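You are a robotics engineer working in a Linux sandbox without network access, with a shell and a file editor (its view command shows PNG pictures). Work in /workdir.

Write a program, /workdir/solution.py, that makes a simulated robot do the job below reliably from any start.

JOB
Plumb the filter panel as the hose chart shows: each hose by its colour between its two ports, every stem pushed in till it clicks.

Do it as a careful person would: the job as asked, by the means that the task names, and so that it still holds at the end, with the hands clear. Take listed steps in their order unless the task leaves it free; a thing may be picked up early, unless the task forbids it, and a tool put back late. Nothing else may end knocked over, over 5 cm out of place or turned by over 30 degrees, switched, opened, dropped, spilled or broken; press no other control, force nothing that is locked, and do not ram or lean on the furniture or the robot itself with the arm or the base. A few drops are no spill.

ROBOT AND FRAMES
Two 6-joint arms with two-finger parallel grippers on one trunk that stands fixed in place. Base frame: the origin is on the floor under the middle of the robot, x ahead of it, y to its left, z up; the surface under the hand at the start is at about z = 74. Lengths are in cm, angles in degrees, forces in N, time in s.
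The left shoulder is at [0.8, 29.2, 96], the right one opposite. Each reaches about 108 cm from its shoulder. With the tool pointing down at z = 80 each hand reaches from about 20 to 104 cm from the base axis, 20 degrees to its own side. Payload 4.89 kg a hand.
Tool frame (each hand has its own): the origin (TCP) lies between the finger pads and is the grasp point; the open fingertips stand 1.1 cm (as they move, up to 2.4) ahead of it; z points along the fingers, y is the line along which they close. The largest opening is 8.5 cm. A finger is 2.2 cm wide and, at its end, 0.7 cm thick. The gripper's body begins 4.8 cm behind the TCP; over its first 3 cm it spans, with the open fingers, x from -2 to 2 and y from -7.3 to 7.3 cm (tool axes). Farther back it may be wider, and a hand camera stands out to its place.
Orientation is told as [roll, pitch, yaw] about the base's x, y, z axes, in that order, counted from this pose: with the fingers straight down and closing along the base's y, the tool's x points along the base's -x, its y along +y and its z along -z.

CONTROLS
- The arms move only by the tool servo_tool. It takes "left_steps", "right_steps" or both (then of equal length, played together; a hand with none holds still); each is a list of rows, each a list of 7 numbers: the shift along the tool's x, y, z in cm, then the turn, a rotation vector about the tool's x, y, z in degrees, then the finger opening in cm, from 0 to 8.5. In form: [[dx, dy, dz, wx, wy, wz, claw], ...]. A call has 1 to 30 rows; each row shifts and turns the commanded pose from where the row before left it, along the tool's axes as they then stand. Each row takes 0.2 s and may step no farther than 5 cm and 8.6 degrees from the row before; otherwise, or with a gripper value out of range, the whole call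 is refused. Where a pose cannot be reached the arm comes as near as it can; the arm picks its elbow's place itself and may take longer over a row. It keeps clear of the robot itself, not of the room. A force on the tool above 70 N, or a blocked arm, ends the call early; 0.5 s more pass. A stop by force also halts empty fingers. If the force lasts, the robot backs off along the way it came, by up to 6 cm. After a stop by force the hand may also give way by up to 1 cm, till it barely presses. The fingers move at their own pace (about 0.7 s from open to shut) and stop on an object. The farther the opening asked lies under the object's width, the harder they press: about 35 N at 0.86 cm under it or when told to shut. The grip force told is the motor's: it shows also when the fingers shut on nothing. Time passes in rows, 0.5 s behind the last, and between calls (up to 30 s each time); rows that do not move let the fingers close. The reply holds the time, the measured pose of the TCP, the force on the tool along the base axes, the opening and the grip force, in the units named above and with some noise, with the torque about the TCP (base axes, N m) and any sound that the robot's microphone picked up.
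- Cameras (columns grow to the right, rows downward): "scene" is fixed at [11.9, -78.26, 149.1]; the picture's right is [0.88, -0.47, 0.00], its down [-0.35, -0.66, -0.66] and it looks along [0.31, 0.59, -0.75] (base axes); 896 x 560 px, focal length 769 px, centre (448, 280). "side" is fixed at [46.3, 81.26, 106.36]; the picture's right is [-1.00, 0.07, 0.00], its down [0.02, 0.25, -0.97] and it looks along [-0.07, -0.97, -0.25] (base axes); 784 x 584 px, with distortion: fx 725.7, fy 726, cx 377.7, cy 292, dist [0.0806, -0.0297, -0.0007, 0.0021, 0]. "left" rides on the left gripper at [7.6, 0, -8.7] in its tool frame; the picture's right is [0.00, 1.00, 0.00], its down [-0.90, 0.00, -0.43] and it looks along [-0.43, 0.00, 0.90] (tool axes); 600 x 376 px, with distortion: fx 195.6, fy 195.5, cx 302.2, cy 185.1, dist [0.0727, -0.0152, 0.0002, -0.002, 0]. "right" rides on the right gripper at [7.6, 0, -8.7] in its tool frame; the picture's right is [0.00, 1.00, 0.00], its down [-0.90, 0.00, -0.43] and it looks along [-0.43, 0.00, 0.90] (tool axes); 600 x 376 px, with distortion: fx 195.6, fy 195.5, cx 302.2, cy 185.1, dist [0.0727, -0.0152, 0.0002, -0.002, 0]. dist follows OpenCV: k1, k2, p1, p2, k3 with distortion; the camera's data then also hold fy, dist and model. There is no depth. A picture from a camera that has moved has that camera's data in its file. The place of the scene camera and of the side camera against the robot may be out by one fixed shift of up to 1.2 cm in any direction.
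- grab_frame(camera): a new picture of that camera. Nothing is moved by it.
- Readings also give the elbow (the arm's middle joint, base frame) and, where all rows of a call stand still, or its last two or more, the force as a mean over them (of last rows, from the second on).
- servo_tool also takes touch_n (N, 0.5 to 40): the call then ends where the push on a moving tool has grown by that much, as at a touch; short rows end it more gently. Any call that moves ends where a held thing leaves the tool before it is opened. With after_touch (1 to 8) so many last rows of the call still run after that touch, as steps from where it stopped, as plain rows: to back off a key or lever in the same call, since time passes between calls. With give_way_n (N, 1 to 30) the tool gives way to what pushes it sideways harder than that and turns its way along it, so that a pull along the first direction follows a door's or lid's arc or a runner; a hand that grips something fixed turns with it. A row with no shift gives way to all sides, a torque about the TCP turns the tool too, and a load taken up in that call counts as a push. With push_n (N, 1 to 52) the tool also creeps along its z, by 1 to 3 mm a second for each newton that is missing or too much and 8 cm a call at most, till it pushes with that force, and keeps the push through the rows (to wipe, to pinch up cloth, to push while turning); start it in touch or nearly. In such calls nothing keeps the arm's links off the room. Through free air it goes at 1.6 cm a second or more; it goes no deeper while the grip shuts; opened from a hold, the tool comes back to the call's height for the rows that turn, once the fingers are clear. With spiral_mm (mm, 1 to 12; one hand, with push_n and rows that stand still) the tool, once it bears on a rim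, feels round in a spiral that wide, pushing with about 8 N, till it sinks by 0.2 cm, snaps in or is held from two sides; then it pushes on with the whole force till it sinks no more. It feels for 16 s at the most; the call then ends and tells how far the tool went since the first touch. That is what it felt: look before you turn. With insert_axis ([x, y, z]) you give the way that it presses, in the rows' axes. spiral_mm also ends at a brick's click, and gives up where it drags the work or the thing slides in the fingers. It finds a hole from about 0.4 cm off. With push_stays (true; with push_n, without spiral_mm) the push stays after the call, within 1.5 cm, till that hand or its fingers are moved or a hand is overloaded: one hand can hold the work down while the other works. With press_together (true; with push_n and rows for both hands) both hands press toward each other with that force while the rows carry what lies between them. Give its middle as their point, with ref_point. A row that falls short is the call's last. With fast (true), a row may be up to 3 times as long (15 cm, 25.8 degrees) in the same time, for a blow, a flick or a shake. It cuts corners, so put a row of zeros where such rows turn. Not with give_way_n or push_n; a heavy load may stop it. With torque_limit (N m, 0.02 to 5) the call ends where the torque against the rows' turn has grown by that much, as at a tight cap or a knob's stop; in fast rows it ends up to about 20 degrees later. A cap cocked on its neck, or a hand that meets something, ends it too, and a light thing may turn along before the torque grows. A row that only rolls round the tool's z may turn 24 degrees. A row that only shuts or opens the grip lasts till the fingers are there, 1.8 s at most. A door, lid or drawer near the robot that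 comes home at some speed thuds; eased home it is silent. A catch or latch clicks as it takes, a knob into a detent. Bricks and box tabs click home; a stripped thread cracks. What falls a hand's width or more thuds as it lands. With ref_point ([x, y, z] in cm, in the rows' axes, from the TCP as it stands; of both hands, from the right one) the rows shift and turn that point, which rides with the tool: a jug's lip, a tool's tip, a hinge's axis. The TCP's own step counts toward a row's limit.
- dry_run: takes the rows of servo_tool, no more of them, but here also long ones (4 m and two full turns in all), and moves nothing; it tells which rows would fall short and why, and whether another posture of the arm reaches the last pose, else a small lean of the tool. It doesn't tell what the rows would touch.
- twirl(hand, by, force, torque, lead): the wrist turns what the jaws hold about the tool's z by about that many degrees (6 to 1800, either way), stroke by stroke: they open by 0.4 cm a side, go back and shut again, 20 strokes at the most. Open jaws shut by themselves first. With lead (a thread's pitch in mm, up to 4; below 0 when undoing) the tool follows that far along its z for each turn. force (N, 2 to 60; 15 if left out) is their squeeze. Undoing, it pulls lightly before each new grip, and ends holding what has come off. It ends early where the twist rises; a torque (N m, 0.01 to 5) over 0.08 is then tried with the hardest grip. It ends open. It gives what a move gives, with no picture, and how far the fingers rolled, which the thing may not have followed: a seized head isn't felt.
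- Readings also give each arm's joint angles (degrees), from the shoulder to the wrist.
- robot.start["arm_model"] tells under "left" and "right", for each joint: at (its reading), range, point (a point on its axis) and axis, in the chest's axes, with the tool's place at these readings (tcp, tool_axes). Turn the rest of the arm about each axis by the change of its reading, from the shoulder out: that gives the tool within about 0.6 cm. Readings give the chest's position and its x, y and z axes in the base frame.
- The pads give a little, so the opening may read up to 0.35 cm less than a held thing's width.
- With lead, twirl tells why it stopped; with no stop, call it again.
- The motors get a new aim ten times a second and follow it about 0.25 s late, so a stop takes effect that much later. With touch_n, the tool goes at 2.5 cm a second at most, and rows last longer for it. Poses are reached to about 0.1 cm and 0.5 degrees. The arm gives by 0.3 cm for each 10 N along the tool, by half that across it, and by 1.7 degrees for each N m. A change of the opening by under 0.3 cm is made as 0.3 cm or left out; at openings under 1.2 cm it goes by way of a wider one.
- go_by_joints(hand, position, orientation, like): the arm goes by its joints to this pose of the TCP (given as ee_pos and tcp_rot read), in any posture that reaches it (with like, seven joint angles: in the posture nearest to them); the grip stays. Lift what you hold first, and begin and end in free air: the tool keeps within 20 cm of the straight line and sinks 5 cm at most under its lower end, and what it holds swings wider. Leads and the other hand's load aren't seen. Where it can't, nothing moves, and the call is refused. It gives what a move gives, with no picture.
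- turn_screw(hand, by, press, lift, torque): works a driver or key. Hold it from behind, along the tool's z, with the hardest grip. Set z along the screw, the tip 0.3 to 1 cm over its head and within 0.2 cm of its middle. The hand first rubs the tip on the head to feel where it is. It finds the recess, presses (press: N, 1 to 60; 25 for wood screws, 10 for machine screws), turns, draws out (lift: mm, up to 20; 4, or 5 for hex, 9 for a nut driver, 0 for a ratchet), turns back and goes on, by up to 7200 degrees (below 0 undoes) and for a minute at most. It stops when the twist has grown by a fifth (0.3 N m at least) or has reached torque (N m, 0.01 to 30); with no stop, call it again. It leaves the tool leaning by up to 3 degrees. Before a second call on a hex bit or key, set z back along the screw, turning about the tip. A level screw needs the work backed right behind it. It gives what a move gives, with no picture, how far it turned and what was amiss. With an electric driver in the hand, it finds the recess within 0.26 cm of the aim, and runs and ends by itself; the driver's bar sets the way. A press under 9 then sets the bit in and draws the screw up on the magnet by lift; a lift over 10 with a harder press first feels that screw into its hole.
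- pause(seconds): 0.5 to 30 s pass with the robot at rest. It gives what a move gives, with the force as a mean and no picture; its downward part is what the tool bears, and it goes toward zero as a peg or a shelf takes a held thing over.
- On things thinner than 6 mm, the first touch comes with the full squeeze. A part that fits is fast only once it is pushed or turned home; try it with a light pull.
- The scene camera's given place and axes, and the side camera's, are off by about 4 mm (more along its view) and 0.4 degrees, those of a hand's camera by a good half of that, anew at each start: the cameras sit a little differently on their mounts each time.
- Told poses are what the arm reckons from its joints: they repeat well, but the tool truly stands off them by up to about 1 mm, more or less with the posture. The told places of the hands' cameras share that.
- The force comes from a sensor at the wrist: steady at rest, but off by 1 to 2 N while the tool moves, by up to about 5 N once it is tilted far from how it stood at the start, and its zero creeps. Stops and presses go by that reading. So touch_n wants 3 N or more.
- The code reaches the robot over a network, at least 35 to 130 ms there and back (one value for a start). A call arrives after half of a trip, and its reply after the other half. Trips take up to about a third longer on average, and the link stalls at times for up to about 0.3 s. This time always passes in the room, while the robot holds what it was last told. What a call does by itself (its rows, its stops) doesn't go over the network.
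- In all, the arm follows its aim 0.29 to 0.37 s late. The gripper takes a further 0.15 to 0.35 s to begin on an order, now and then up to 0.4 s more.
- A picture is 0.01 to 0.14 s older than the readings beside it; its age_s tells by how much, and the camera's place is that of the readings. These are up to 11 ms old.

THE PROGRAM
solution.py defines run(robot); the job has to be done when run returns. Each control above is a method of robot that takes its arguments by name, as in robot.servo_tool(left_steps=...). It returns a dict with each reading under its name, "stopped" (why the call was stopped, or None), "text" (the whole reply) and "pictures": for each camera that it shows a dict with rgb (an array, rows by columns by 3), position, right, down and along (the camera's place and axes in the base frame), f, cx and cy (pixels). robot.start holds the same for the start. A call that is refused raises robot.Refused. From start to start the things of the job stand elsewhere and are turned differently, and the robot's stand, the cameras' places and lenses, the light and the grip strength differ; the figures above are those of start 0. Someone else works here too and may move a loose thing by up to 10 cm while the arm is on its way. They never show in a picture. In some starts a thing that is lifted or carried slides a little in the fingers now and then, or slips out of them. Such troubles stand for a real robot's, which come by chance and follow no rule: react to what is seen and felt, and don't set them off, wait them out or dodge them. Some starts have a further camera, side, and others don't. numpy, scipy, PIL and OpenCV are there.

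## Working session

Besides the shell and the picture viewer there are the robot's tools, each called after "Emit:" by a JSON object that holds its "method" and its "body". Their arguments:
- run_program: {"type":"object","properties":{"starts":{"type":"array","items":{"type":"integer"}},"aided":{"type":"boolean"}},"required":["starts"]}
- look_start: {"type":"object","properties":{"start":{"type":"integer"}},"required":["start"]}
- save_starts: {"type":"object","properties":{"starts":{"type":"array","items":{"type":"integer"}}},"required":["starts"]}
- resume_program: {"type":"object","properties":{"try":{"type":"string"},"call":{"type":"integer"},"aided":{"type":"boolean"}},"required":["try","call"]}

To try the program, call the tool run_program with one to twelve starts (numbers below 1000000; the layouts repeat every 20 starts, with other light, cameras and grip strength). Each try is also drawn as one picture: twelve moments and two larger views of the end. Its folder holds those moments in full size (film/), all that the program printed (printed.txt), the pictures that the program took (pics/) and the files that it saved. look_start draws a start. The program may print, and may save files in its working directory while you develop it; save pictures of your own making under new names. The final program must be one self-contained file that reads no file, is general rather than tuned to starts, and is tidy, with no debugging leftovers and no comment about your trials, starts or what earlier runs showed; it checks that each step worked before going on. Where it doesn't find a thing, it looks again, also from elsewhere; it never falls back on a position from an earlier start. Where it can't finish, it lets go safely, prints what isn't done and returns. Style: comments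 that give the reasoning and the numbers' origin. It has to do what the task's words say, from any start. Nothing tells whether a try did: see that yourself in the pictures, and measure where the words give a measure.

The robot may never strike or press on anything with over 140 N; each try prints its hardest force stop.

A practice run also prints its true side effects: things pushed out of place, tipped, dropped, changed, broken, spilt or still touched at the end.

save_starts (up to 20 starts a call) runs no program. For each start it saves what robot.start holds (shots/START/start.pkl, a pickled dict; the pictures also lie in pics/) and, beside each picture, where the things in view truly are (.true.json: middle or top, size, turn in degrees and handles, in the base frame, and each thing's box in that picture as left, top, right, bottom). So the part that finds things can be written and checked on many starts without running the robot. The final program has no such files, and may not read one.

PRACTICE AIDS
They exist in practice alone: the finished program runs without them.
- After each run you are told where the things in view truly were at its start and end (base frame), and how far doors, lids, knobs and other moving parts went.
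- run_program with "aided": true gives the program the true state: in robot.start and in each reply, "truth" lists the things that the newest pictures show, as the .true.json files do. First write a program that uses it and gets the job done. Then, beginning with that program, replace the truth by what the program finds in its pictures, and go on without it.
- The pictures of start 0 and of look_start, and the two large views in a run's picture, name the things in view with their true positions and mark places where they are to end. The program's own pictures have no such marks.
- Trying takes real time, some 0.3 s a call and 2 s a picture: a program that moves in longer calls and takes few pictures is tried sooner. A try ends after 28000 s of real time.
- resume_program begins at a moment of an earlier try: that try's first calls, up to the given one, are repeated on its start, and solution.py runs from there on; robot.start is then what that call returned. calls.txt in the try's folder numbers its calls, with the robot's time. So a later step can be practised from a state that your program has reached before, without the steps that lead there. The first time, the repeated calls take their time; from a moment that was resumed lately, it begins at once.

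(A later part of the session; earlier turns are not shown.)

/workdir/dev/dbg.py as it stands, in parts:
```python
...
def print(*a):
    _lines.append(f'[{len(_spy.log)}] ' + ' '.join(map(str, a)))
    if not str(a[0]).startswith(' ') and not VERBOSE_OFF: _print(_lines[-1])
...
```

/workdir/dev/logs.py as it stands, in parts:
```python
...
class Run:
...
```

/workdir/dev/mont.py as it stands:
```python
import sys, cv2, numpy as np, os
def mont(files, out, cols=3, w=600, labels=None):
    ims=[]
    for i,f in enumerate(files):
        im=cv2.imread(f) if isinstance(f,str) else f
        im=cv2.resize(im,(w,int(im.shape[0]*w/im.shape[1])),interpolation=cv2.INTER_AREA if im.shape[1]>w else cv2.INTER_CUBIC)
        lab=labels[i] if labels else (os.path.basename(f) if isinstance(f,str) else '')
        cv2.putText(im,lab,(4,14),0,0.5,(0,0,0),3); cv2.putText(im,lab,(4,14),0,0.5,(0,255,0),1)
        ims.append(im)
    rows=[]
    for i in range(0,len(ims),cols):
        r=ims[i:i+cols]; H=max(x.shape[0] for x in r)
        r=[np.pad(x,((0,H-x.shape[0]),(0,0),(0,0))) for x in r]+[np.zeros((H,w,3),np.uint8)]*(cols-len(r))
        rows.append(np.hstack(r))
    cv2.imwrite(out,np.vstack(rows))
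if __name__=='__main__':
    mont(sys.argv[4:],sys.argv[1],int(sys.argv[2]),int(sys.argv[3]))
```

Emit:
{"method": "run_program", "body": {"starts": [80,86,92,81,84,87,90,96,93,95], "aided": true}}

```text
start 80: the program ran to its end; ended at 856 s after 535 calls; force stops 0; side effects: none; picture: runs/053_start80/film.png
truly, at the start (base frame, cm): red hose middle [33.3, 30.3, 74.4]; red hose plug middle [30.8, 21.5, 74.7], turned 4.0 degrees; red hose plug middle [34.8, 21.3, 74.7], turned 173.0 degrees; yellow hose middle [40.6, 25.2, 74.4]; yellow hose plug middle [38.5, 16.3, 74.7], turned 5.0 degrees; yellow hose plug middle [42.5, 16.3, 74.7], turned 174.0 degrees; yellow hose middle [51.3, 30.3, 74.4]; yellow hose plug middle [47.6, 22.0, 74.7], turned -5.0 degrees; yellow hose plug middle [51.5, 21.2, 74.7], turned 163.0 degrees; yellow hose middle [65.6, 23.7, 74.4]; yellow hose plug middle [65.1, 14.5, 74.7], turned 15.0 degrees; yellow hose plug middle [69.0, 15.2, 74.7], turned -176.0 degrees; blue hose middle [32.4, -48.6, 74.4]; blue hose plug middle [32.4, -39.4, 74.7], turned 7.0 degrees; blue hose plug middle [36.3, -40.3, 74.7], turned 139.0 degrees; blue hose middle [47.0, -49.9, 74.4]
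truly, at the end (base frame, cm): red hose middle [43.9, 5.1, 90.3]; red hose plug middle [49.7, 2.5, 81.7], turned 99.0 degrees; red hose plug middle [38.3, 7.9, 81.7], turned 77.0 degrees; yellow hose middle [44.3, 0.1, 89.8]; yellow hose plug middle [50.0, -3.5, 81.7], turned -138.0 degrees; yellow hose plug middle [38.6, 1.9, 81.7], turned 122.0 degrees; yellow hose middle [44.9, -11.9, 89.7]; yellow hose plug middle [50.5, -15.5, 81.7], turned -135.0 degrees; yellow hose plug middle [39.1, -10.1, 81.7], turned 126.0 degrees; yellow hose middle [45.7, -6.0, 89.4]; yellow hose plug middle [50.3, -9.5, 81.7], turned 15.0 degrees; yellow hose plug middle [38.9, -4.1, 81.7], turned -129.0 degrees; blue hose middle [48.3, -17.8, 89.8]; blue hose plug middle [45.0, -15.8, 81.7], turned -40.0 degrees; blue hose plug middle [50.8, -21.4, 81.7], turned 60.0 degrees; blue hose middle [45.6, -24.4, 90.3]
real 1126

start 86: the program ran to its end; ended at 813 s after 501 calls; force stops 0; side effects: none; picture: runs/053_start86/film.png
truly, at the start (base frame, cm): red hose middle [31.1, 35.1, 74.4]; red hose plug middle [27.1, 26.9, 74.7], turned -7.0 degrees; red hose plug middle [31.0, 25.9, 74.7], turned 162.0 degrees; yellow hose middle [40.4, 35.0, 74.4]; yellow hose plug middle [38.0, 26.2, 74.7], turned 3.0 degrees; yellow hose plug middle [42.0, 26.0, 74.7], turned 172.0 degrees; yellow hose middle [50.2, 33.2, 74.4]; yellow hose plug middle [47.5, 24.5, 74.7], turned 1.0 degrees; yellow hose plug middle [51.4, 24.1, 74.7], turned 169.0 degrees; yellow hose middle [68.2, 29.6, 74.4]; yellow hose plug middle [66.8, 20.6, 74.7], turned 10.0 degrees; yellow hose plug middle [70.8, 20.9, 74.7], turned 178.0 degrees; blue hose middle [37.0, -42.5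, 74.4]; blue hose plug middle [31.5, -35.2, 74.7], turned 44.0 degrees; blue hose plug middle [35.1, -33.6, 74.7], turned 178.0 degrees; blue hose middle [44.1, -40.9, 74.4]
truly, at the end (base frame, cm): red hose middle [39.6, 9.4, 90.3]; red hose plug middle [45.8, 8.0, 81.7], turned 84.0 degrees; red hose plug middle [33.6, 11.5, 81.7], turned 86.0 degrees; yellow hose middle [43.4, -7.0, 89.6]; yellow hose plug middle [49.5, -9.6, 81.7], turned -122.0 degrees; yellow hose plug middle [37.4, -6.1, 81.7], turned 156.0 degrees; yellow hose middle [42.9, -1.2, 89.3]; yellow hose plug middle [48.3, -3.7, 81.7], turned -24.0 degrees; yellow hose plug middle [36.2, -0.2, 81.7], turned -119.0 degrees; yellow hose middle [40.9, 4.7, 89.8]; yellow hose plug middle [47.0, 2.1, 81.7], turned -130.0 degrees; yellow hose plug middle [34.9, 5.6, 81.7], turned 135.0 degrees; blue hose middle [46.1, -19.2, 90.3]; blue hose plug middle [52.1, -21.3, 81.7], turned 85.0 degrees; blue hose plug middle [39.9, -17.8, 81.7], turned 83.0 degrees; blue hose middle [47.4, -12.7, 90.4]
real 1047

start 92: the program ran to its end; ended at 919 s after 542 calls; force stops 0; side effects: none; picture: runs/053_start92/film.png
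truly, at the start (base frame, cm): red hose middle [32.2, 35.2, 74.4]; red hose plug middle [29.0, 26.6, 74.7], turned -2.0 degrees; red hose plug middle [32.9, 26.1, 74.7], turned 167.0 degrees; yellow hose middle [39.5, 31.9, 74.4]; yellow hose plug middle [37.2, 23.0, 74.7], turned 4.0 degrees; yellow hose plug middle [41.2, 22.9, 74.7], turned 172.0 degrees; yellow hose middle [53.2, 32.7, 74.4]; yellow hose plug middle [46.6, 26.1, 74.7], turned -29.0 degrees; yellow hose plug middle [50.5, 24.0, 74.7], turned -11.0 degrees; yellow hose middle [59.8, 33.9, 74.7]; yellow hose plug middle [53.8, 27.2, 74.7], turned -54.0 degrees; yellow hose plug middle [56.2, 25.6, 74.7], turned -36.0 degrees; blue hose middle [26.5, -41.5, 74.4]; blue hose plug middle [27.6, -32.4, 74.7], turned 0.0 degrees; blue hose plug middle [31.4, -33.8, 74.7], turned 132.0 degrees; blue hose middle [43.7, -45.1, 74.4]
truly, at the end (base frame, cm): red hose middle [47.0, 10.0, 90.3]; red hose plug middle [52.4, 6.7, 81.7], turned 55.0 degrees; red hose plug middle [42.1, 14.0, 81.7], turned 67.0 degrees; yellow hose middle [46.7, 5.3, 89.8]; yellow hose plug middle [51.6, 0.8, 81.7], turned -148.0 degrees; yellow hose plug middle [41.3, 8.1, 81.7], turned 112.0 degrees; yellow hose middle [46.2, -1.4, 90.2]; yellow hose plug middle [40.6, 2.1, 81.7], turned 158.0 degrees; yellow hose plug middle [50.9, -5.2, 81.7], turned -175.0 degrees; yellow hose middle [45.2, -6.6, 89.7]; yellow hose plug middle [50.1, -11.1, 81.7], turned -147.0 degrees; yellow hose plug middle [39.8, -3.8, 81.7], turned 117.0 degrees; blue hose middle [43.7, -19.1, 90.3]; blue hose plug middle [48.6, -23.0, 81.7], turned 67.0 degrees; blue hose plug middle [38.3, -15.7, 81.7], turned 70.0 degrees; blue hose middle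 [47.4, -13.1, 89.8]
real 1184

start 81: the program ran to its end; ended at 1102 s after 682 calls; force stops 0; side effects: none; picture: runs/053_start81/film.png
truly, at the start (base frame, cm): red hose middle [29.6, 20.4, 74.4]; red hose plug middle [32.9, 11.8, 74.7], turned -146.0 degrees; red hose plug middle [36.2, 14.0, 74.7], turned -148.0 degrees; yellow hose middle [45.7, 34.2, 74.4]; yellow hose plug middle [42.4, 25.7, 74.7], turned 10.0 degrees; yellow hose plug middle [46.3, 25.1, 74.7], turned 163.0 degrees; yellow hose middle [56.3, 35.6, 75.1]; yellow hose plug middle [47.7, 32.7, 75.3], turned -74.0 degrees; yellow hose plug middle [49.2, 29.9, 74.7], turned -64.0 degrees; yellow hose middle [59.5, 36.6, 74.7]; yellow hose plug middle [66.7, 32.0, 75.0], turned 35.0 degrees; yellow hose plug middle [65.3, 30.2, 74.7], turned 35.0 degrees; blue hose middle [41.4, -40.3, 74.4]; blue hose plug middle [38.2, -31.7, 74.7], turned 16.0 degrees; blue hose plug middle [42.1, -31.1, 74.7], turned 75.0 degrees; blue hose middle [48.2, -42.0, 74.4]
truly, at the end (base frame, cm): red hose middle [55.5, 9.9, 90.3]; red hose plug middle [60.7, 6.5, 81.7], turned 82.0 degrees; red hose plug middle [50.5, 14.0, 81.7], turned 77.0 degrees; yellow hose middle [54.9, 5.1, 89.7]; yellow hose plug middle [59.8, 0.5, 81.7], turned -147.0 degrees; yellow hose plug middle [49.6, 8.0, 81.7], turned 114.0 degrees; yellow hose middle [54.9, -1.1, 89.3]; yellow hose plug middle [59.0, -5.4, 81.7], turned -31.0 degrees; yellow hose plug middle [48.8, 2.1, 81.7], turned -145.0 degrees; yellow hose middle [53.0, -6.7, 89.7]; yellow hose plug middle [47.9, -3.9, 81.7], turned -56.0 degrees; yellow hose plug middle [58.1, -11.3, 81.7], turned 33.0 degrees; blue hose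 middle [55.4, -13.2, 89.8]; blue hose plug middle [52.6, -10.6, 81.7], turned -60.0 degrees; blue hose plug middle [57.3, -17.3, 81.7], turned 49.0 degrees; blue hose middle [51.6, -19.2, 90.3]
real 1356

start 84: the program ran to its end; ended at 1065 s after 677 calls; force stops 0; side effects: none; picture: runs/053_start84/film.png
truly, at the start (base frame, cm): red hose middle [40.9, 27.9, 74.4]; red hose plug middle [45.4, 19.9, 74.7], turned 47.0 degrees; red hose plug middle [48.0, 22.3, 74.7], turned -146.0 degrees; yellow hose middle [65.9, 20.2, 75.1]; yellow hose plug middle [60.8, 12.0, 76.2], turned -178.0 degrees; yellow hose plug middle [56.2, 18.8, 74.7], turned 105.0 degrees; yellow hose middle [68.6, 32.5, 74.4]; yellow hose plug middle [62.6, 25.8, 74.7], turned 147.0 degrees; yellow hose plug middle [65.0, 24.2, 74.7], turned -38.0 degrees; yellow hose middle [81.9, 28.5, 74.5]; yellow hose plug middle [80.6, 18.6, 74.8], turned -107.0 degrees; yellow hose plug middle [73.0, 24.0, 74.8], turned -138.0 degrees; blue hose middle [52.0, -42.4, 74.4]; blue hose plug middle [45.3, -36.3, 74.7], turned 34.0 degrees; blue hose plug middle [48.7, -33.7, 74.7], turned 35.0 degrees; blue hose middle [58.6, -42.4, 74.6]
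truly, at the end (base frame, cm): red hose middle [59.7, 10.0, 90.3]; red hose plug middle [64.9, 6.5, 81.7], turned 55.0 degrees; red hose plug middle [54.8, 14.1, 81.7], turned 67.0 degrees; yellow hose middle [59.1, -1.2, 89.4]; yellow hose plug middle [53.0, 2.3, 81.7], turned 40.0 degrees; yellow hose plug middle [63.1, -5.3, 81.7], turned 154.0 degrees; yellow hose middle [57.4, -6.5, 89.7]; yellow hose plug middle [62.2, -11.2, 81.7], turned -145.0 degrees; yellow hose plug middle [52.1, -3.7, 81.7], turned 112.0 degrees; yellow hose middle [58.9, 5.3, 89.6]; yellow hose plug middle [53.9, 8.2, 81.7], turned -51.0 degrees; yellow hose plug middle [64.0, 0.6, 81.7], turned 39.0 degrees; blue hose middle [59.5, -13.1, 89.8]; blue hose plug middle [56.7, -10.4, 81.7], turned -58.0 degrees; blue hose plug middle [61.3, -17.2, 81.7], turned 47.0 degrees; blue hose middle [55.5, -19.0, 90.3]
real 1375

start 87: the program ran to its end; ended at 1598 s after 962 calls; force stops 0; side effects: none; picture: runs/053_start87/film.png
truly, at the start (base frame, cm): red hose middle [48.7, 50.1, 74.4]; red hose plug middle [51.0, 41.3, 74.7], turned 38.0 degrees; red hose plug middle [54.6, 43.1, 74.7], turned 175.0 degrees; yellow hose middle [55.8, 38.3, 74.4]; yellow hose plug middle [51.1, 30.3, 74.7], turned 7.0 degrees; yellow hose plug middle [55.0, 30.7, 74.7], turned -175.0 degrees; yellow hose middle [67.5, 50.0, 74.4]; yellow hose plug middle [65.7, 41.1, 74.7], turned 7.0 degrees; yellow hose plug middle [69.7, 41.2, 74.7], turned 176.0 degrees; yellow hose middle [77.4, 49.8, 74.4]; yellow hose plug middle [78.3, 40.7, 74.7], turned 24.0 degrees; yellow hose plug middle [82.1, 42.0, 74.7], turned -167.0 degrees; blue hose middle [54.7, -20.4, 74.4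]; blue hose plug middle [52.5, -11.5, 74.7], turned 20.0 degrees; blue hose plug middle [56.5, -11.4, 74.7], turned 152.0 degrees; blue hose middle [62.2, -25.1, 74.4]
truly, at the end (base frame, cm): red hose middle [69.2, 25.8, 90.3]; red hose plug middle [75.0, 23.3, 81.7], turned 55.0 degrees; red hose plug middle [63.9, 29.3, 81.7], turned 72.0 degrees; yellow hose middle [76.3, -0.5, 88.9]; yellow hose plug middle [75.0, 5.2, 81.8], turned -145.0 degrees; yellow hose plug middle [76.5, 2.1, 82.0], turned -165.0 degrees; yellow hose middle [70.4, 20.9, 89.4]; yellow hose plug middle [75.0, 17.3, 81.7], turned -5.0 degrees; yellow hose plug middle [63.9, 23.3, 81.7], turned -128.0 degrees; yellow hose middle [70.3, 14.9, 89.4]; yellow hose plug middle [74.9, 11.3, 81.7], turned -22.0 degrees; yellow hose plug middle [63.9, 17.3, 81.7], turned -129.0 degrees; blue hose middle [71.8, 2.2, 90.5]; blue hose plug middle [69.4, 5.3, 81.7], turned 173.0 degrees; blue hose plug middle [74.9, -0.7, 81.7], turned 155.0 degrees; blue hose middle [69.5, -3.4, 90.3]
real 1825

start 90: the program ran to its end; ended at 1141 s after 675 calls; force stops 0; side effects: none; picture: runs/053_start90/film.png
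truly, at the start (base frame, cm): red hose middle [49.6, 29.4, 74.7]; red hose plug middle [45.7, 21.1, 74.7], turned -39.0 degrees; red hose plug middle [42.0, 24.1, 74.8], turned -64.0 degrees; yellow hose middle [54.9, 26.6, 74.4]; yellow hose plug middle [55.4, 17.8, 74.7], turned -169.0 degrees; yellow hose plug middle [57.3, 18.0, 74.7], turned 8.0 degrees; yellow hose middle [61.3, 27.6, 74.4]; yellow hose plug middle [61.6, 18.4, 74.7], turned 21.0 degrees; yellow hose plug middle [65.3, 19.6, 74.7], turned 18.0 degrees; yellow hose middle [73.8, 27.1, 74.4]; yellow hose plug middle [69.7, 19.0, 74.7], turned -9.0 degrees; yellow hose plug middle [73.5, 18.0, 74.7], turned 160.0 degrees; blue hose middle [49.7, -46.4, 74.4]; blue hose plug middle [47.8, -37.4, 74.7], turned 9.0 degrees; blue hose plug middle [51.8, -37.5, 74.7], turned 168.0 degrees; blue hose middle [56.5, -49.4, 74.5]
truly, at the end (base frame, cm): red hose middle [56.9, 4.6, 90.3]; red hose plug middle [63.0, 3.2, 81.7], turned 88.0 degrees; red hose plug middle [50.9, 6.7, 81.7], turned 78.0 degrees; yellow hose middle [60.7, -11.8, 89.7]; yellow hose plug middle [66.8, -14.4, 81.7], turned -127.0 degrees; yellow hose plug middle [54.7, -10.9, 81.7], turned 129.0 degrees; yellow hose middle [60.1, -6.1, 89.2]; yellow hose plug middle [65.6, -8.5, 81.7], turned -40.0 degrees; yellow hose plug middle [53.4, -5.1, 81.7], turned -119.0 degrees; yellow hose middle [58.1, 0.0, 89.7]; yellow hose plug middle [64.3, -2.7, 81.7], turned -127.0 degrees; yellow hose plug middle [52.2, 0.8, 81.7], turned 130.0 degrees; blue hose middle [64.6, -17.3, 90.4]; blue hose plug middle [68.1, -20.3, 81.7], turned 133.0 degrees; blue hose plug middle [61.4, -15.6, 81.7], turned 122.0 degrees; blue hose middle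 [62.9, -23.5, 89.9]
real 1421

start 96: the program ran to its end; ended at 964 s after 589 calls; force stops 0; side effects: none; picture: runs/053_start96/film.png
truly, at the start (base frame, cm): red hose middle [42.4, 37.5, 74.4]; red hose plug middle [38.0, 29.5, 74.7], turned -10.0 degrees; red hose plug middle [41.9, 28.3, 74.7], turned 159.0 degrees; yellow hose middle [49.4, 40.6, 74.4]; yellow hose plug middle [46.4, 32.0, 74.7], turned -1.0 degrees; yellow hose plug middle [50.4, 31.5, 74.7], turned 168.0 degrees; yellow hose middle [59.2, 38.8, 74.4]; yellow hose plug middle [56.2, 30.2, 74.7], turned -1.0 degrees; yellow hose plug middle [60.1, 29.7, 74.7], turned 168.0 degrees; yellow hose middle [75.0, 37.5, 74.4]; yellow hose plug middle [69.9, 29.9, 74.7], turned -15.0 degrees; yellow hose plug middle [73.7, 28.5, 74.7], turned 153.0 degrees; blue hose middle [44.9, -41.6, 74.4]; blue hose plug middle [44.6, -32.5, 74.7], turned 8.0 degrees; blue hose plug middle [48.6, -33.3, 74.7], turned 140.0 degrees; blue hose middle [56.5, -39.2, 74.6]
truly, at the end (base frame, cm): red hose middle [57.0, 14.7, 90.3]; red hose plug middle [51.8, 18.3, 81.7], turned -114.0 degrees; red hose plug middle [61.8, 10.6, 81.7], turned -126.0 degrees; yellow hose middle [54.1, -2.4, 89.8]; yellow hose plug middle [58.8, -7.1, 81.7], turned -150.0 degrees; yellow hose plug middle [48.8, 0.6, 81.7], turned 111.0 degrees; yellow hose middle [55.9, 3.1, 89.4]; yellow hose plug middle [59.8, -1.2, 81.7], turned -21.0 degrees; yellow hose plug middle [49.8, 6.5, 81.7], turned -138.0 degrees; yellow hose middle [56.0, 9.6, 89.7]; yellow hose plug middle [60.8, 4.7, 81.7], turned -140.0 degrees; yellow hose plug middle [50.8, 12.4, 81.7], turned 110.0 degrees; blue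 hose middle [56.1, -9.0, 89.9]; blue hose plug middle [53.3, -6.3, 81.7], turned -61.0 degrees; blue hose plug middle [57.9, -13.0, 81.7], turned 45.0 degrees; blue hose middle [52.2, -14.8, 90.3]
real 1220

start 93: the program ran to its end; ended at 871 s after 519 calls; force stops 0; side effects: none; picture: runs/053_start93/film.png
truly, at the start (base frame, cm): red hose middle [62.4, 38.2, 74.4]; red hose plug middle [59.1, 29.7, 74.7], turned -2.0 degrees; red hose plug middle [63.1, 29.1, 74.7], turned 167.0 degrees; yellow hose middle [73.3, 38.9, 74.4]; yellow hose plug middle [68.9, 30.9, 74.7], turned -10.0 degrees; yellow hose plug middle [72.8, 29.8, 74.7], turned 159.0 degrees; yellow hose middle [79.7, 36.6, 74.4]; yellow hose plug middle [77.8, 27.8, 74.7], turned 177.0 degrees; yellow hose plug middle [81.8, 27.6, 74.7], turned 174.0 degrees; yellow hose middle [86.7, 40.1, 74.4]; yellow hose plug middle [86.6, 30.9, 74.7], turned 17.0 degrees; yellow hose plug middle [90.5, 31.9, 74.7], turned -172.0 degrees; blue hose middle [59.9, -36.9, 74.4]; blue hose plug middle [57.0, -28.3, 74.7], turned 26.0 degrees; blue hose plug middle [60.9, -27.9, 74.7], turned 157.0 degrees; blue hose middle [75.6, -37.6, 74.4]
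truly, at the end (base frame, cm): red hose middle [81.9, 14.4, 90.0]; red hose plug middle [76.6, 18.5, 81.7], turned 113.0 degrees; red hose plug middle [86.1, 10.2, 81.7], turned 155.0 degrees; yellow hose middle [81.0, 8.9, 89.3]; yellow hose plug middle [84.8, 4.4, 81.7], turned -49.0 degrees; yellow hose plug middle [75.3, 12.6, 81.7], turned -142.0 degrees; yellow hose middle [77.7, -2.3, 89.8]; yellow hose plug middle [82.2, -7.4, 81.7], turned -152.0 degrees; yellow hose plug middle [72.6, 0.9, 81.7], turned 98.0 degrees; yellow hose middle [79.5, 3.1, 89.2]; yellow hose plug middle [83.5, -1.5, 81.7], turned -73.0 degrees; yellow hose plug middle [74.0, 6.8, 81.7], turned -146.0 degrees; blue hose middle [75.1, -14.6, 90.3]; blue hose plug middle [79.6, -19.1, 81.7], turned 62.0 degrees; blue hose plug middle [70.0, -10.8, 81.7], turned 54.0 degrees; blue hose middle [78.9, -9.3, 90.4]
real 1149

start 95: the program ran to its end; ended at 870 s after 545 calls; force stops 0; side effects: none; picture: runs/053_start95/film.png
truly, at the start (base frame, cm): red hose middle [49.1, 26.9, 74.4]; red hose plug middle [48.7, 17.8, 74.7], turned 16.0 degrees; red hose plug middle [52.6, 18.5, 74.7], turned -175.0 degrees; yellow hose middle [60.1, 37.6, 74.4]; yellow hose plug middle [58.9, 28.5, 74.7], turned 11.0 degrees; yellow hose plug middle [62.9, 28.9, 74.7], turned 179.0 degrees; yellow hose middle [68.5, 37.4, 74.4]; yellow hose plug middle [66.8, 28.5, 74.7], turned 8.0 degrees; yellow hose plug middle [70.8, 28.6, 74.7], turned 176.0 degrees; yellow hose middle [84.4, 38.7, 74.4]; yellow hose plug middle [79.5, 30.9, 74.7], turned -14.0 degrees; yellow hose plug middle [83.3, 29.6, 74.7], turned 155.0 degrees; blue hose middle [50.4, -26.4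, 74.4]; blue hose plug middle [51.6, -17.6, 74.7], turned -19.0 degrees; blue hose plug middle [53.6, -18.1, 74.7], turned 167.0 degrees; blue hose middle [55.5, -34.7, 74.4]
truly, at the end (base frame, cm): red hose middle [68.7, 15.6, 90.2]; red hose plug middle [74.5, 13.4, 81.7], turned 120.0 degrees; red hose plug middle [62.9, 18.5, 81.7], turned 123.0 degrees; yellow hose middle [69.9, 10.7, 89.3]; yellow hose plug middle [74.9, 7.4, 81.7], turned -28.0 degrees; yellow hose plug middle [63.4, 12.5, 81.7], turned -128.0 degrees; yellow hose middle [70.2, 4.7, 89.1]; yellow hose plug middle [75.3, 1.4, 81.7], turned -53.0 degrees; yellow hose plug middle [63.8, 6.5, 81.7], turned -137.0 degrees; yellow hose middle [70.0, -1.0, 89.7]; yellow hose plug middle [75.8, -4.6, 81.7], turned -133.0 degrees; yellow hose plug middle [64.2, 0.6, 81.7], turned 119.0 degrees; blue hose middle [71.1, -13.6, 90.3]; blue hose plug middle [76.7, -16.5, 81.7], turned 76.0 degrees; blue hose plug middle [65.1, -11.4, 81.7], turned 70.0 degrees; blue hose middle [73.6, -7.1, 89.8]
real 1137
```

```bash
cd /workdir/dev && for s in 80 86 92 81 84 90 96 93 95; do echo "$s: $(grep -c snap ../runs/053_start$s/lines.txt) $(grep -v '^\[[0-9]*\]  ' ../runs/053_start$s/lines.txt | cut -c1-120 | tr '\n' '|')"; done; grep -v "review\|lean\| tap \|found\| panel " ../runs/053_start87/lines.txt | cut -c1-170 | sed -n '/PUMP OUT - MEMB/,$p' | head -120
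```

```text
80: 14 
86: 14 
92: 14 
81: 14 [323] yellow hose CARBON OUT - PUMP IN: the fingers met something on their way|
84: 14 [120] yellow hose SEDIMENT OUT - CARBON IN: there is no way to SEDIMENT OUT|
90: 14 [298] yellow hose PUMP OUT - MEMBRANE IN: the left arm has no way back|
96: 14 
93: 14 
95: 14 
[229]  ## yellow hose PUMP OUT - MEMBRANE IN True 381
[247]  survey 1 [('yellow', 2, 0.0)]
[247]  first 1 39 left [51.  30.5 74.7] 3.0 MEMBRANE IN 44 -1.0 33.0
[251]    pick [51.09 30.4  74.72] [ 0.03 -1.    0.  ]
[261]    rim [ 0.07 33.  ] [ 1. -1. -0.]
[263]    feel [ 0.11  0.05 -1.1 ] : it sank and bears again, or is
[267]    push [ 0.11  0.02 -1.67] snap
[269]  ## yellow hose PUMP OUT - MEMBRANE IN True 438
[278]    cands [(0.22, 0.28, [0.1, -1.1, -0.6]), (0.41, 0.65, [3.0, -1.3, -3.0]), (-0.01, 0.48, [0.5, 2.5, -0.0]), (-0.04, 0.45, [-3.1, 2.0, 2.6])]
[278]  hanging right 2 0.41 [79.85  1.88 76.87]
[281]    cands [(0.17, 0.13, [-0.7, -0.9, -0.0]), (0.38, 0.62, [3.0, -1.2, -3.0]), (0.13, 0.38, [1.7, 2.7, -1.0]), (0.22, 0.3, [0.3, 2.4, 0.1])]
[281]  hanging right 3 0.38 [79.88  1.9  76.85]
[284]    cands [(0.25, 0.14, [0.6, -0.4, -0.0]), (0.36, 0.58, [2.9, -1.3, -3.0])]
[284]  hanging right 4 0.36 [79.83  1.89 76.86]
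[296]  traced 4 [79.8  1.8 77. ] [ 0.15 -0.04 -0.99]
[302]    cands [(0.53, 0.51, [0.0, 0.1, -0.1]), (0.53, 0.51, [0.0, 0.1, -0.1])]
[302]  strayed 10 0.53 [79.84  1.88 76.89]
[302]  second 92 (array([ -8., -33., 107.]), np.float64(0.0))
[305]    cands [(0.53, 0.52, [0.0, 0.0, -0.0]), (0.53, 0.52, [0.0, 0.0, -0.0])]
[305]  final [79.87  1.9  76.84] [ 0.12 -0.   -0.99]
[312]    rim [-0.02 36.  ] [-2.  0.  1.]
[316]    feel [ 0.48 -0.19 -0.97] ): it sank and bears again, or i
[323]    push [ 0.2  -0.24 -1.99] 
[327] yellow hose PUMP OUT - MEMBRANE IN: the fingers are 0.0 cm apart instead of 0.6
[330]  ## yellow hose PUMP OUT - MEMBRANE IN False 545
[342]  ## yellow hose PUMP OUT - MEMBRANE IN True 556
[349]    cands [(0.19, 0.12, [0.1, 0.3, 0.3]), (0.31, 0.52, [0.8, -2.7, -1.4]), (-0.1, 0.37, [-2.3, 3.2, 1.2]), (-0.06, 0.37, [0.1, 2.6, -2.3])]
[349]  hanging right 2 0.31 [77.69  0.41 78.52]
[352]    cands [(0.13, 0.07, [0.1, 0.4, 0.3]), (-0.09, 0.43, [-2.9, 1.5, 2.4]), (0.23, 0.41, [0.9, -2.7, -1.3])]
[352]  hanging right 3 0.23 [77.74  0.4  78.6 ]
[355]    cands [(0.16, 0.05, [0.2, -0.1, -0.2]), (0.22, 0.42, [0.6, -3.0, -1.2]), (0.21, 0.32, [-1.1, -2.3, 0.8])]
[355]  hanging right 4 0.22 [77.44  0.1  78.71]
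[367]  traced 4 [77.5 -0.2 79. ] [ 0.15 -0.22 -0.96]
[373]    cands [(0.43, 0.38, [0.0, 0.1, -0.0]), (0.42, 0.38, [0.0, 0.1, -0.0])]
[373]  strayed 10 0.43 [77.47 -0.07 78.95]
[373]  second 35 (array([-17., -37.,  38.]), np.float64(-14.999999999999982))
[376]    cands [(0.4, 0.35, [-0.0, 0.0, -0.0]), (0.4, 0.35, [-0.0, 0.0, -0.0])]
[376]  final [77.45 -0.02 78.93] [ 0.13 -0.15 -0.98]
[379] yellow hose PUMP OUT - MEMBRANE IN: the fingers are 2.1 cm apart instead of 1.4
[381]  ## yellow hose PUMP OUT - MEMBRANE IN False 616
[393]  ## yellow hose PUMP OUT - MEMBRANE IN True 628
[400]    cands [(0.19, 0.04, [-0.2, -0.1, 0.0]), (0.23, 0.46, [0.4, -4.4, -0.1]), (0.26, 0.46, [0.5, -2.6, -1.4]), (-0.2, 0.34, [0.5, -0.2, -3.4])]
[400]  hanging right 2 0.26 [77.31  0.57 78.43]
[403]    cands [(0.2, 0.06, [-0.2, -0.2, -0.0]), (0.26, 0.39, [0.5, -2.6, -1.4]), (0.1, 0.31, [0.3, -4.5, 0.1])]
[403]  hanging right 3 0.26 [77.38  0.49 78.47]
[406]    cands [(0.19, 0.04, [-0.2, -0.1, 0.0]), (0.28, 0.43, [0.5, -2.9, -1.4]), (0.27, 0.33, [-0.4, -3.0, 1.5])]
[406]  hanging right 4 0.28 [77.31  0.22 78.5 ]
[418]  traced 4 [77.4  0.  78.5] [ 0.13 -0.12 -0.98]
[424]    cands [(0.5, 0.43, [-0.0, 0.1, 0.0]), (0.5, 0.43, [-0.0, 0.1, 0.0])]
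[424]  strayed 10 0.5 [77.35  0.11 78.47]
[424]  second 66 (array([-10., -38.,  33.]), np.float64(-14.999999999999982))
[424]  rehang right 5.5 [ 76.4  -2.5  86.5  51.4 -23.1 -39.1] [ 78.4  -2.1  87.5  51.4 -23.1 -39.1]
[433]  ## yellow hose PUMP OUT - MEMBRANE IN True 696
[440]    cands [(0.26, 0.08, [0.3, 0.1, -0.1]), (-0.03, 0.44, [2.5, 2.8, -1.4]), (-0.11, 0.4, [-2.3, 4.5, 0.6]), (-0.14, 0.4, [-4.2, 1.7, 3.0])]
[440]  hanging right 2 0.27 [77.97  0.01 79.08]
[443]    cands [(0.24, 0.09, [0.3, 0.1, -0.0]), (0.24, 0.35, [0.8, -2.8, 0.4]), (-0.18, 0.34, [-2.7, 1.3, 2.3])]
[443]  hanging right 3 0.24 [77.16  3.26 79.83]
[446]    cands [(0.24, 0.08, [0.3, -0.0, -0.1]), (0.27, 0.35, [1.0, -2.6, -1.2])]
[446]  hanging right 4 0.27 [77.83  0.55 78.72]
[458]  traced 4 [77.5 -0.  78.5] [ 0.1  -0.13 -0.99]
[464]    cands [(0.49, 0.39, [-0.1, 0.0, -0.0]), (0.49, 0.39, [-0.1, 0.0, -0.0])]
[464]  strayed 10 0.49 [77.43  0.02 78.52]
[464]  second 51 (array([-11., -39.,  19.]), np.float64(-14.999999999999982))
[467]    cands [(0.48, 0.38, [0.0, 0.0, -0.0]), (0.48, 0.38, [-0.0, -0.0, -0.0])]
[467]  final [77.43  0.02 78.52] [ 0.1  -0.13 -0.99]
[468] yellow hose PUMP OUT - MEMBRANE IN: the fingers met something on their way
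[470]  ## blue hose PURE - METER IN False 747
[482]  ## blue hose PURE - METER IN True 758
[497]  survey 0 [('blue', 1, 1.0), ('blue', 1, 0.8), ('blue', 1, 0.7)]
[497]  shift right blue [ 51.8 -22.5  74.3] 0.3 90 2.2 4
[507]    lay [ -0.8 -40.7  -4.8] [ 0.  0. 88.]
[511]  ## blue hose PURE - METER IN True 805
[526]  survey 0 []
[544]  survey -1 [('blue', 2, 0.1), ('blue', 2, 1.0), ('black', 2, 0.0)]
[544]  first 3 35 right [ 68.9 -19.4  74.8] 3.0 PURE 0 -1.0 33.0
[548]    pick [ 68.85 -19.39  74.72] [0.13 0.99 0.  ]
[558]    rim [-0.07 33.  ] [-2.  1.  1.]
[562]    feel [ 0.19  0.01 -1.11] ): it sank and bears again, or i
[568]    push [ 0.06 -0.   -2.03] snap
[570]  ## blue hose PURE - METER IN True 887
[577]    cands [(0.66, 0.65, [-0.5, 0.0, -0.3]), (0.66, 0.65, [-0.5, 0.0, -0.3]), (0.37, 0.52, [5.4, -2.6, 2.3]), (-0.05, 0.5, [3.9, 3.7, -2.5])]
[577]  hanging right 2 0.66 [68.72  2.36 79.61]
[577]  second 9 (array([  9., -44.,  43.]), np.float64(30.00000000000001))
[580]    cands [(0.71, 0.67, [0.0, -0.0, -0.0]), (0.71, 0.67, [0.0, -0.0, -0.0]), (-0.03, 0.48, [-0.5, 1.4, 2.6]), (0.31, 0.43, [-1.0, 1.5, -1.4])]
[580]  final [68.73  2.35 79.59] [ 0.01  0.18 -0.98]
[587]    rim [-0.25 36.  ] [-2.  0.  0.]
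[589]    feel [ 0.07  0.   -1.1 ] ): it sank and bears again, or i
[593]    push [ 0.07  0.08 -1.62] snap
[595]  ## blue hose METER OUT - TANK True 936
[613]  survey -1 [('blue', 2, 0.0), ('black', 2, 0.0)]
[613]  first 2 24 right [ 61.6 -16.   74.7] 3.0 TANK 75 1.0 33.0
[617]    pick [ 61.55 -16.01  74.72] [0.14 0.99 0.  ]
[627]    rim [-0.03 33.  ] [ 0.  1. -1.]
[631]    feel [ 0.16  0.09 -1.09] ): it sank and bears again, or i
[635]    push [-0.02  0.04 -1.64] snap
[637]  ## blue hose METER OUT - TANK True 1004
[645]    cands [(0.74, 0.76, [0.2, 0.6, -0.2]), (0.74, 0.76, [0.2, 0.6, -0.2]), (0.06, 0.6, [0.0, 1.2, 3.6]), (-0.02, 0.52, [3.6, 1.0, -0.1])]
[645]  hanging right 2 0.74 [72.18 -5.41 79.7 ]
[645]  second 2 (array([ -3., -49., -11.]), np.float64(-14.999999999999982))
[648]    cands [(0.73, 0.8, [0.1, -0.1, -0.1]), (0.72, 0.8, [0.1, -0.1, -0.1]), (-0.11, 0.52, [0.8, 4.6, 2.5]), (-0.14, 0.5, [1.5, 4.5, 2.3])]
[648]  final [72.26 -5.52 79.62] [ 0.23 -0.07 -0.97]
[655]    rim [-0.24 36.  ] [-2.  1.  2.]
[659]    feel [ 0.24 -0.01 -1.03] ): it sank and bears again, or i
[666]    push [ 0.   -0.03 -2.  ] snap
[668]  ## black hose WASTE - DRAIN True 1062
[686]  survey -1 [('black', 2, 0.0)]
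[686]  shift right black [ 83.  -18.4  74.7] 0.7 75 3.0 0
[690]    pick [ 83.06 -18.41  74.72] [-0.46  0.89  0.  ]
[697]    lay [ -7.  -28.1  -4.3] [  0.  15. -91.]
[701]  ## black hose WASTE - DRAIN True 1114
[719]  survey -1 [('black', 2, 0.0)]
[719]  first 1 26 right [ 62.2 -15.3  74.8] 3.0 DRAIN 60 1.0 33.0
[723]    pick [ 62.2  -15.2   74.72] [0. 1. 0.]
[733]    rim [-0.01 33.  ] [ 0. -0. -1.]
[738]    feel [ 0.14 -0.06 -1.1 ] ): it sank and bears again, or i
[743]    push [-0.05  0.13 -1.89] snap
[745]  ## black hose WASTE - DRAIN True 1179
[752]    cands [(0.76, 0.63, [0.4, 0.5, -0.2]), (0.2, 0.86, [4.7, 1.0, -1.3]), (0.61, 0.78, [0.7, 4.0, 0.6]), (0.53, 0.68, [1.4, -2.8, -2.8])]
[752]  hanging right 2 0.76 [61.4  -4.73 79.69]
[752]  second 4 (array([  0., -47., -29.]), np.float64(-45.000000000000014))
```

```bash
cd /workdir/dev && grep -v "review\|lean\| tap \|found\| panel \|cands\|hanging right\|hanging left" ../runs/053_start87/lines.txt | cut -c1-150 | sed -n '/^\[752/,$p'; sed -n '/^\[302/,/^\[330/p' ../runs/053_start87/lines.txt | cut -c1-140; python3 logs.py 053_start87 251 331 | cut -c1-200 | grep -v "tap_for"
```

```text
[752]  second 4 (array([  0., -47., -29.]), np.float64(-45.000000000000014))
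[755]  final [61.64 -4.96 79.4 ] [ 0.27 -0.15 -0.95]
[762]    rim [-0.6 36. ] [-2.  0.  3.]
[772]    feel [ 0.35 -0.3  -0.45] ): it sank and bears again, or i
[775]    rim [-0.03 43.  ] [-3.  0.  4.]
[777]    feel [-0.01 -0.04 -1.1 ] ): it sank and bears again, or i
[781]    push [ 0.01  0.01 -1.57] snap
[783]  ## yellow hose PUMP OUT - MEMBRANE IN True 1267
[811]  traced 4 [77.5  0.1 78.6] [ 0.08 -0.11 -0.99]
[817]  strayed 10 0.59 [77.62  0.16 78.55]
[817]  second 999 False
[817]  rehang right 10.9 [ 79.   -5.5  90.6   2.5  -0.4 -76.6] [ 81.1  -5.   91.6   2.5  -0.4 -76.6]
[828]  ## yellow hose PUMP OUT - MEMBRANE IN True 1350
[855]  traced 4 [76.9  1.7 80.4] [ 0.14  0.08 -0.99]
[861]  strayed 10 0.6 [76.94  1.61 80.32]
[861]  second 999 False
[861]  rehang right 14.1 [ 78.2  -4.6  90.2   2.3  27.  -71.5] [ 80.8  -5.4  91.2   2.3  27.  -71.5]
[872]  ## yellow hose PUMP OUT - MEMBRANE IN True 1434
[899]  traced 4 [76.7  2.4 82.3] [ 0.15  0.25 -0.96]
[905]  strayed 10 0.54 [76.78  2.19 81.87]
[905]  second 999 False
[905]  rehang right 12.0 [ 76.3  -4.4  93.9  52.8  17.8 -31.9] [ 79.1  -5.8  94.9  52.8  17.8 -31.9]
[916]  ## yellow hose PUMP OUT - MEMBRANE IN True 1514
[943]  traced 4 [76.4  2.2 81.8] [ 0.1   0.14 -0.98]
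[949]  strayed 10 0.62 [76.55  2.14 81.86]
[949]  second 999 False
[949]  rehang right 10.9 [ 75.6  -4.4  93.8  60.2   5.  -28.3] [ 78.7  -5.8  94.8  60.2   5.  -28.3]
[962] Not done: yellow hose PUMP OUT - MEMBRANE IN
[302]    cands [(0.53, 0.51, [0.0, 0.1, -0.1]), (0.53, 0.51, [0.0, 0.1, -0.1])]
[302]  strayed 10 0.53 [79.84  1.88 76.89]
[302]    panel 26 0.54 [-0.16 -0.12 -0.    0.99]
[302]  second 92 (array([ -8., -33., 107.]), np.float64(0.0))
[305]    cands [(0.53, 0.52, [0.0, 0.0, -0.0]), (0.53, 0.52, [0.0, 0.0, -0.0])]
[305]  final [79.87  1.9  76.84] [ 0.12 -0.   -0.99]
[310]    panel 2 0.05 [ 0.02  0.05 -0.    0.1 ]
[312]    rim [-0.02 36.  ] [-2.  0.  1.]
[313]     tap 0.0 0.0 0.0
[314]     tap -0.19 0.0 0.01
[315]     tap 0.19 0.0 -0.15
[316]    feel [ 0.48 -0.19 -0.97] ): it sank and bears again, or i
[317]     lean [ 0.09 -0.   -1.01] [-2. -2.  9.] 1.41
[318]     lean [ 0.25  0.03 -1.02] [-3. -3. 18.] 1.41
[319]     lean [ 0.28  0.01 -1.03] [-3. -2. 23.] 1.41
[320]     lean [ 0.32 -0.04 -1.07] [-2. -2. 28.] 1.41
[321]     lean [ 0.27 -0.06 -1.22] [-4. -2. 31.] 1.43
[322]     lean [ 0.29 -0.19 -1.92] [-3. -2. 26.] 1.43
[323]    push [ 0.2  -0.24 -1.99] 
[327] yellow hose PUMP OUT - MEMBRANE IN: the fingers are 0.0 cm apart instead of 0.6
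[330]  ## yellow hose PUMP OUT - MEMBRANE IN False 545
251 irst_end/pick/look_closer/look 286_left.png [([75.0, 23.3, 81.7], 2), ([63.9, 29.3, 81.7], 1), ([75.0, 17.3, 81.7], 1), ([63.9, 23.3, 81.7], 2), ([75.0, 11.3, 81.7], 1), ([63.9, 17.3, 81.7], 1)]
252 first_end/pick/take l 11 {'touch_n': 6} t=407.3 [50.92 32.93 76.36  0.2  57.1  91.7 ] F [ 1. -2.  3.] w 2.99  
253 first_end/pick/take/grip l 1  t=408.9 [50.92 32.94 76.35  0.2  57.1  91.7 ] F [ 1. -2.  3.] w 1.43  
254 _end/pick/take/check_hold/look 289_left.png [([75.0, 23.3, 81.7], 2), ([63.9, 29.3, 81.7], 1), ([75.0, 17.3, 81.7], 1), ([63.9, 23.3, 81.7], 2), ([75.0, 11.3, 81.7], 1), ([63.9, 17.3, 81.7], 1)]
255 first_end l 4  t=410.5 [50.95 32.95 85.34  0.4  57.1  91.8 ] F [ 1. -2.  2.] w 1.43  
256 first_end/check_hold/look 291_left.png [([75.0, 23.3, 81.7], 2), ([63.9, 29.3, 81.7], 1), ([51.1, 30.4, 83.7], 90), ([75.0, 17.3, 81.7], 1), ([63.9, 23.3, 81.7], 2), ([75.0, 11.3, 81.7], 1)]
258 first_end/go l 26  t=417.1 [ 73.69   4.01  91.86  -0.1  -32.9   43.9 ] F [ 1. -0. -1.] w 1.43  
259 first_end/seat/look 294_left.png [([75.0, 23.3, 81.7], 2), ([63.9, 29.3, 81.7], 1), ([74.9, 5.1, 89.3], 3), ([78.8, 1.7, 85.2], 2), ([75.0, 17.3, 81.7], 1), ([63.9, 23.3, 81.7], 2)]
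260 first_end/seat l 11 {'touch_n': 10} t=420.2 [ 73.29   4.62  86.75   0.   -32.9   43.9 ] F [ 1. -1. -0.] w 1.43  
261 first_end/seat l 16 {'touch_n': 5} t=423.2 [ 73.17   4.59  85.9    0.   -33.1   43.9 ] F [ 1. -1. -0.] w 1.43  ): the force on the tool changed by as much as was asked; the commanded pose now l
263 first_end/seat l 3 {'push_n': 12, 'spiral_mm': 3} t=431.7 [ 73.67   4.11  84.77  -0.8  -34.    44.2 ] F [ 1. -1.  1.] w 1.43  : it sank and bears again, or is held from two sides; the commanded po
264 first_end/seat/push_home/press l 1  t=432.7 [ 73.69   4.12  84.76  -0.9  -34.1   44.3 ] F [-2. -2. 10.] w 1.43  
265 first_end/seat/push_home/press l 1  t=433.6 [ 73.74   4.13  84.64  -1.   -34.5   44.5 ] F [-2. -1. 16.] w 1.43  
266 first_end/seat/push_home/press l 1  t=434.5 [ 73.76   4.13  84.19  -1.3  -34.5   44.5 ] F [ 0. -2. 14.] w 1.43 snap 
267 first_end/seat/push_home/press l 1  t=435.5 [ 73.78   4.12  84.2   -0.8  -34.1   44.3 ] F [ 2. -1.  0.] w 1.43  
268 end/seat/push_home/let_go/grip l 1  t=436.8 [ 73.78   4.12  84.2   -0.8  -34.    44.3 ] F [ 1. -0. -0.] w 2.99  
269 irst_end/seat/push_home/let_go l 5  t=438.5 [ 70.56   0.99  88.1   -0.8  -34.1   44.3 ] F [ 2. -0. -1.] w 2.99  
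271 second_end/use/park/go l 20  t=443.8 [ 42.03  58.07 111.91  -0.1   -0.3   -0.1 ] F [ 0. -0.  1.] w 2.99  
272 second_end/grip r 1  t=445.3 [ 41.97 -57.91 111.99   0.    -0.2    0.  ] F [-0. -0.  0.] w 2.99  
304 second_end/go r 22  t=496.7 [ 79.85  -2.66  84.54  -8.1  -33.1  107.  ] F [ 1. -1. -2.] w 2.99  
305 second_end/look 344_right.png [([75.0, 23.3, 81.7], 2), ([63.9, 29.3, 81.7], 1), ([75.0, 5.3, 81.7], 0), ([80.0, 2.0, 76.9], 6), ([75.0, 17.3, 81.7], 1), ([63.9, 23.3, 81.7], 2)]
306 second_end/take r 13 {'touch_n': 6} t=501.5 [ 79.87   0.7   79.66  -8.2  -34.1  107.  ] F [ 1. -2. -1.] w 2.99  
307 second_end/take/grip r 1  t=502.8 [ 79.85   0.67  79.55  -8.1  -34.2  107.  ] F [ 0. -0. -3.] w 1.43  
308 econd_end/take/check_hold/look 347_right.png [([75.0, 23.3, 81.7], 2), ([63.9, 29.3, 81.7], 1), ([75.0, 5.3, 81.7], 0), ([79.9, 2.7, 76.8], 11), ([75.0, 17.3, 81.7], 1), ([63.9, 23.3, 81.7], 2)]
309 second_end r 27  t=509.1 [ 62.44  11.22  90.02   0.2  -36.2   -0.2 ] F [-2. -0.  0.] w 1.43  
310 second_end/seat/look 349_right.png [([75.0, 23.3, 81.7], 2), ([63.9, 29.3, 81.7], 1), ([75.0, 5.3, 81.7], 1), ([64.5, 11.2, 87.3], 5), ([75.0, 17.3, 81.7], 1), ([63.9, 23.3, 81.7], 2)]
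311 second_end/seat r 7 {'touch_n': 10} t=511.4 [ 62.45  11.86  86.91   0.2  -35.7   -0.1 ] F [-2. -0.  1.] w 1.43  
312 second_end/seat r 16 {'touch_n': 5} t=514.5 [ 62.48  11.9   86.     0.2  -35.8   -0.2 ] F [-2.  0.  1.] w 1.43  d): the force on the tool changed by as much as was asked; the commanded pose now 
316 second_end/seat r 3 {'push_n': 12, 'spiral_mm': 3} t=530.0 [ 62.8   11.14  84.99  -0.7  -37.5   -0.1 ] F [-2. -0.  2.] w 1.41  ): it sank and bears again, or is held from two sides; the commanded 
317 econd_end/seat/push_home/press r 1  t=531.0 [ 62.85  11.14  84.94  -0.7  -38.    -0.2 ] F [-4. -2. 10.] w 1.41  
318 econd_end/seat/push_home/press r 1  t=531.9 [ 62.96  11.17  84.93  -0.7  -38.6   -0.3 ] F [-5. -4. 19.] w 1.41  
319 econd_end/seat/push_home/press r 1  t=532.8 [ 62.96  11.13  84.91  -0.4  -39.    -0.4 ] F [-5. -2. 24.] w 1.41  
320 econd_end/seat/push_home/press r 1  t=533.8 [ 62.95  11.08  84.86  -0.3  -39.5   -0.5 ] F [-4. -2. 29.] w 1.41  
321 econd_end/seat/push_home/press r 1  t=534.7 [ 62.9   11.06  84.71  -0.3  -39.6   -0.6 ] F [-6. -3. 32.] w 1.43  
322 econd_end/seat/push_home/press r 1  t=535.6 [ 62.94  10.93  84.01  -0.4  -39.3   -0.5 ] F [-5. -3. 27.] w 1.43  
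323 econd_end/seat/push_home/press r 1  t=536.6 [ 62.99  10.9   83.97  -0.7  -37.6   -0.1 ] F [-2. -0.  2.] w 1.41  
324 second_end/seat/push_home/grip r 1  t=537.9 [ 62.98  10.96  83.97  -0.7  -37.6   -0.1 ] F [-2.  0.  1.] w 2.99  
325 second_end/seat/push_home/take r 7 {'touch_n': 6} t=540.0 [ 63.    11.29  87.09  -0.2  -32.9    0.1 ] F [-2.  0.  0.] w 2.99  
326 d_end/seat/push_home/take/grip r 1  t=541.3 [ 63.03  11.27  87.11  -0.2  -32.9    0.1 ] F [-2.  0.  0.] w 0.0  
327 push_home/take/check_hold/look 367_right.png [([75.0, 23.3, 81.7], 2), ([63.9, 29.3, 81.7], 1), ([75.0, 5.2, 81.7], 1), ([77.6, 0.3, 79.2], 12), ([75.0, 17.3, 81.7], 2), ([63.9, 23.3, 81.7], 2)]
328 recover/grip r 1  t=542.4 [ 63.03  11.27  87.11  -0.2  -32.9    0.1 ] F [-2.  0.  0.] w 0.0  
329 recover/grip r 1  t=543.9 [ 63.03  11.27  87.11  -0.2  -32.9    0.1 ] F [-2.  0.  0.] w 2.99  
330 recover r 3  t=545.4 [ 61.39  11.27  92.57  -0.2  -32.9    0.1 ] F [-2.  0.  0.] w 2.99  
```

```bash
cd /workdir/dev && python3 - <<'E'
from logs import *
r=Run('053_start87'); print(r.P.place)
es=[e for e in r.pics if 247<=e['n']<=345 and ('survey' not in e['chain'] or e['n']==247)]
print([(e['n'],e['chain'][-22:]) for e in es])
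sel=[e for e in es if e['n']<=312][:20]
mont([e['file'] for e in sel],'../v/a.png',4,500,[str(e['n']) for e in sel])
E
```

```text
[69.46 11.46 81.22  0.08]
[(247, 'survey/look_round/look'), (251, '/pick/look_closer/look'), (254, 'k/take/check_hold/look'), (256, 'st_end/check_hold/look'), (259, 'first_end/seat/look'), (275, 'anging/look_round/look'), (278, 'anging/look_round/look'), (281, 'anging/look_round/look'), (284, 'anging/look_round/look'), (287, 'ews_of/look_round/look'), (290, 'ews_of/look_round/look'), (293, 'ews_of/look_round/look'), (296, 'ews_of/look_round/look'), (299, 'ews_of/look_round/look'), (302, 'ews_of/look_round/look'), (305, 'second_end/look'), (308, 'd/take/check_hold/look'), (310, 'second_end/seat/look'), (327, 'e/take/check_hold/look'), (333, '_panel/look_round/look'), (336, 'review/look_round/look'), (339, 'review/look_round/look'), (342, 'review/look_round/look')]
```

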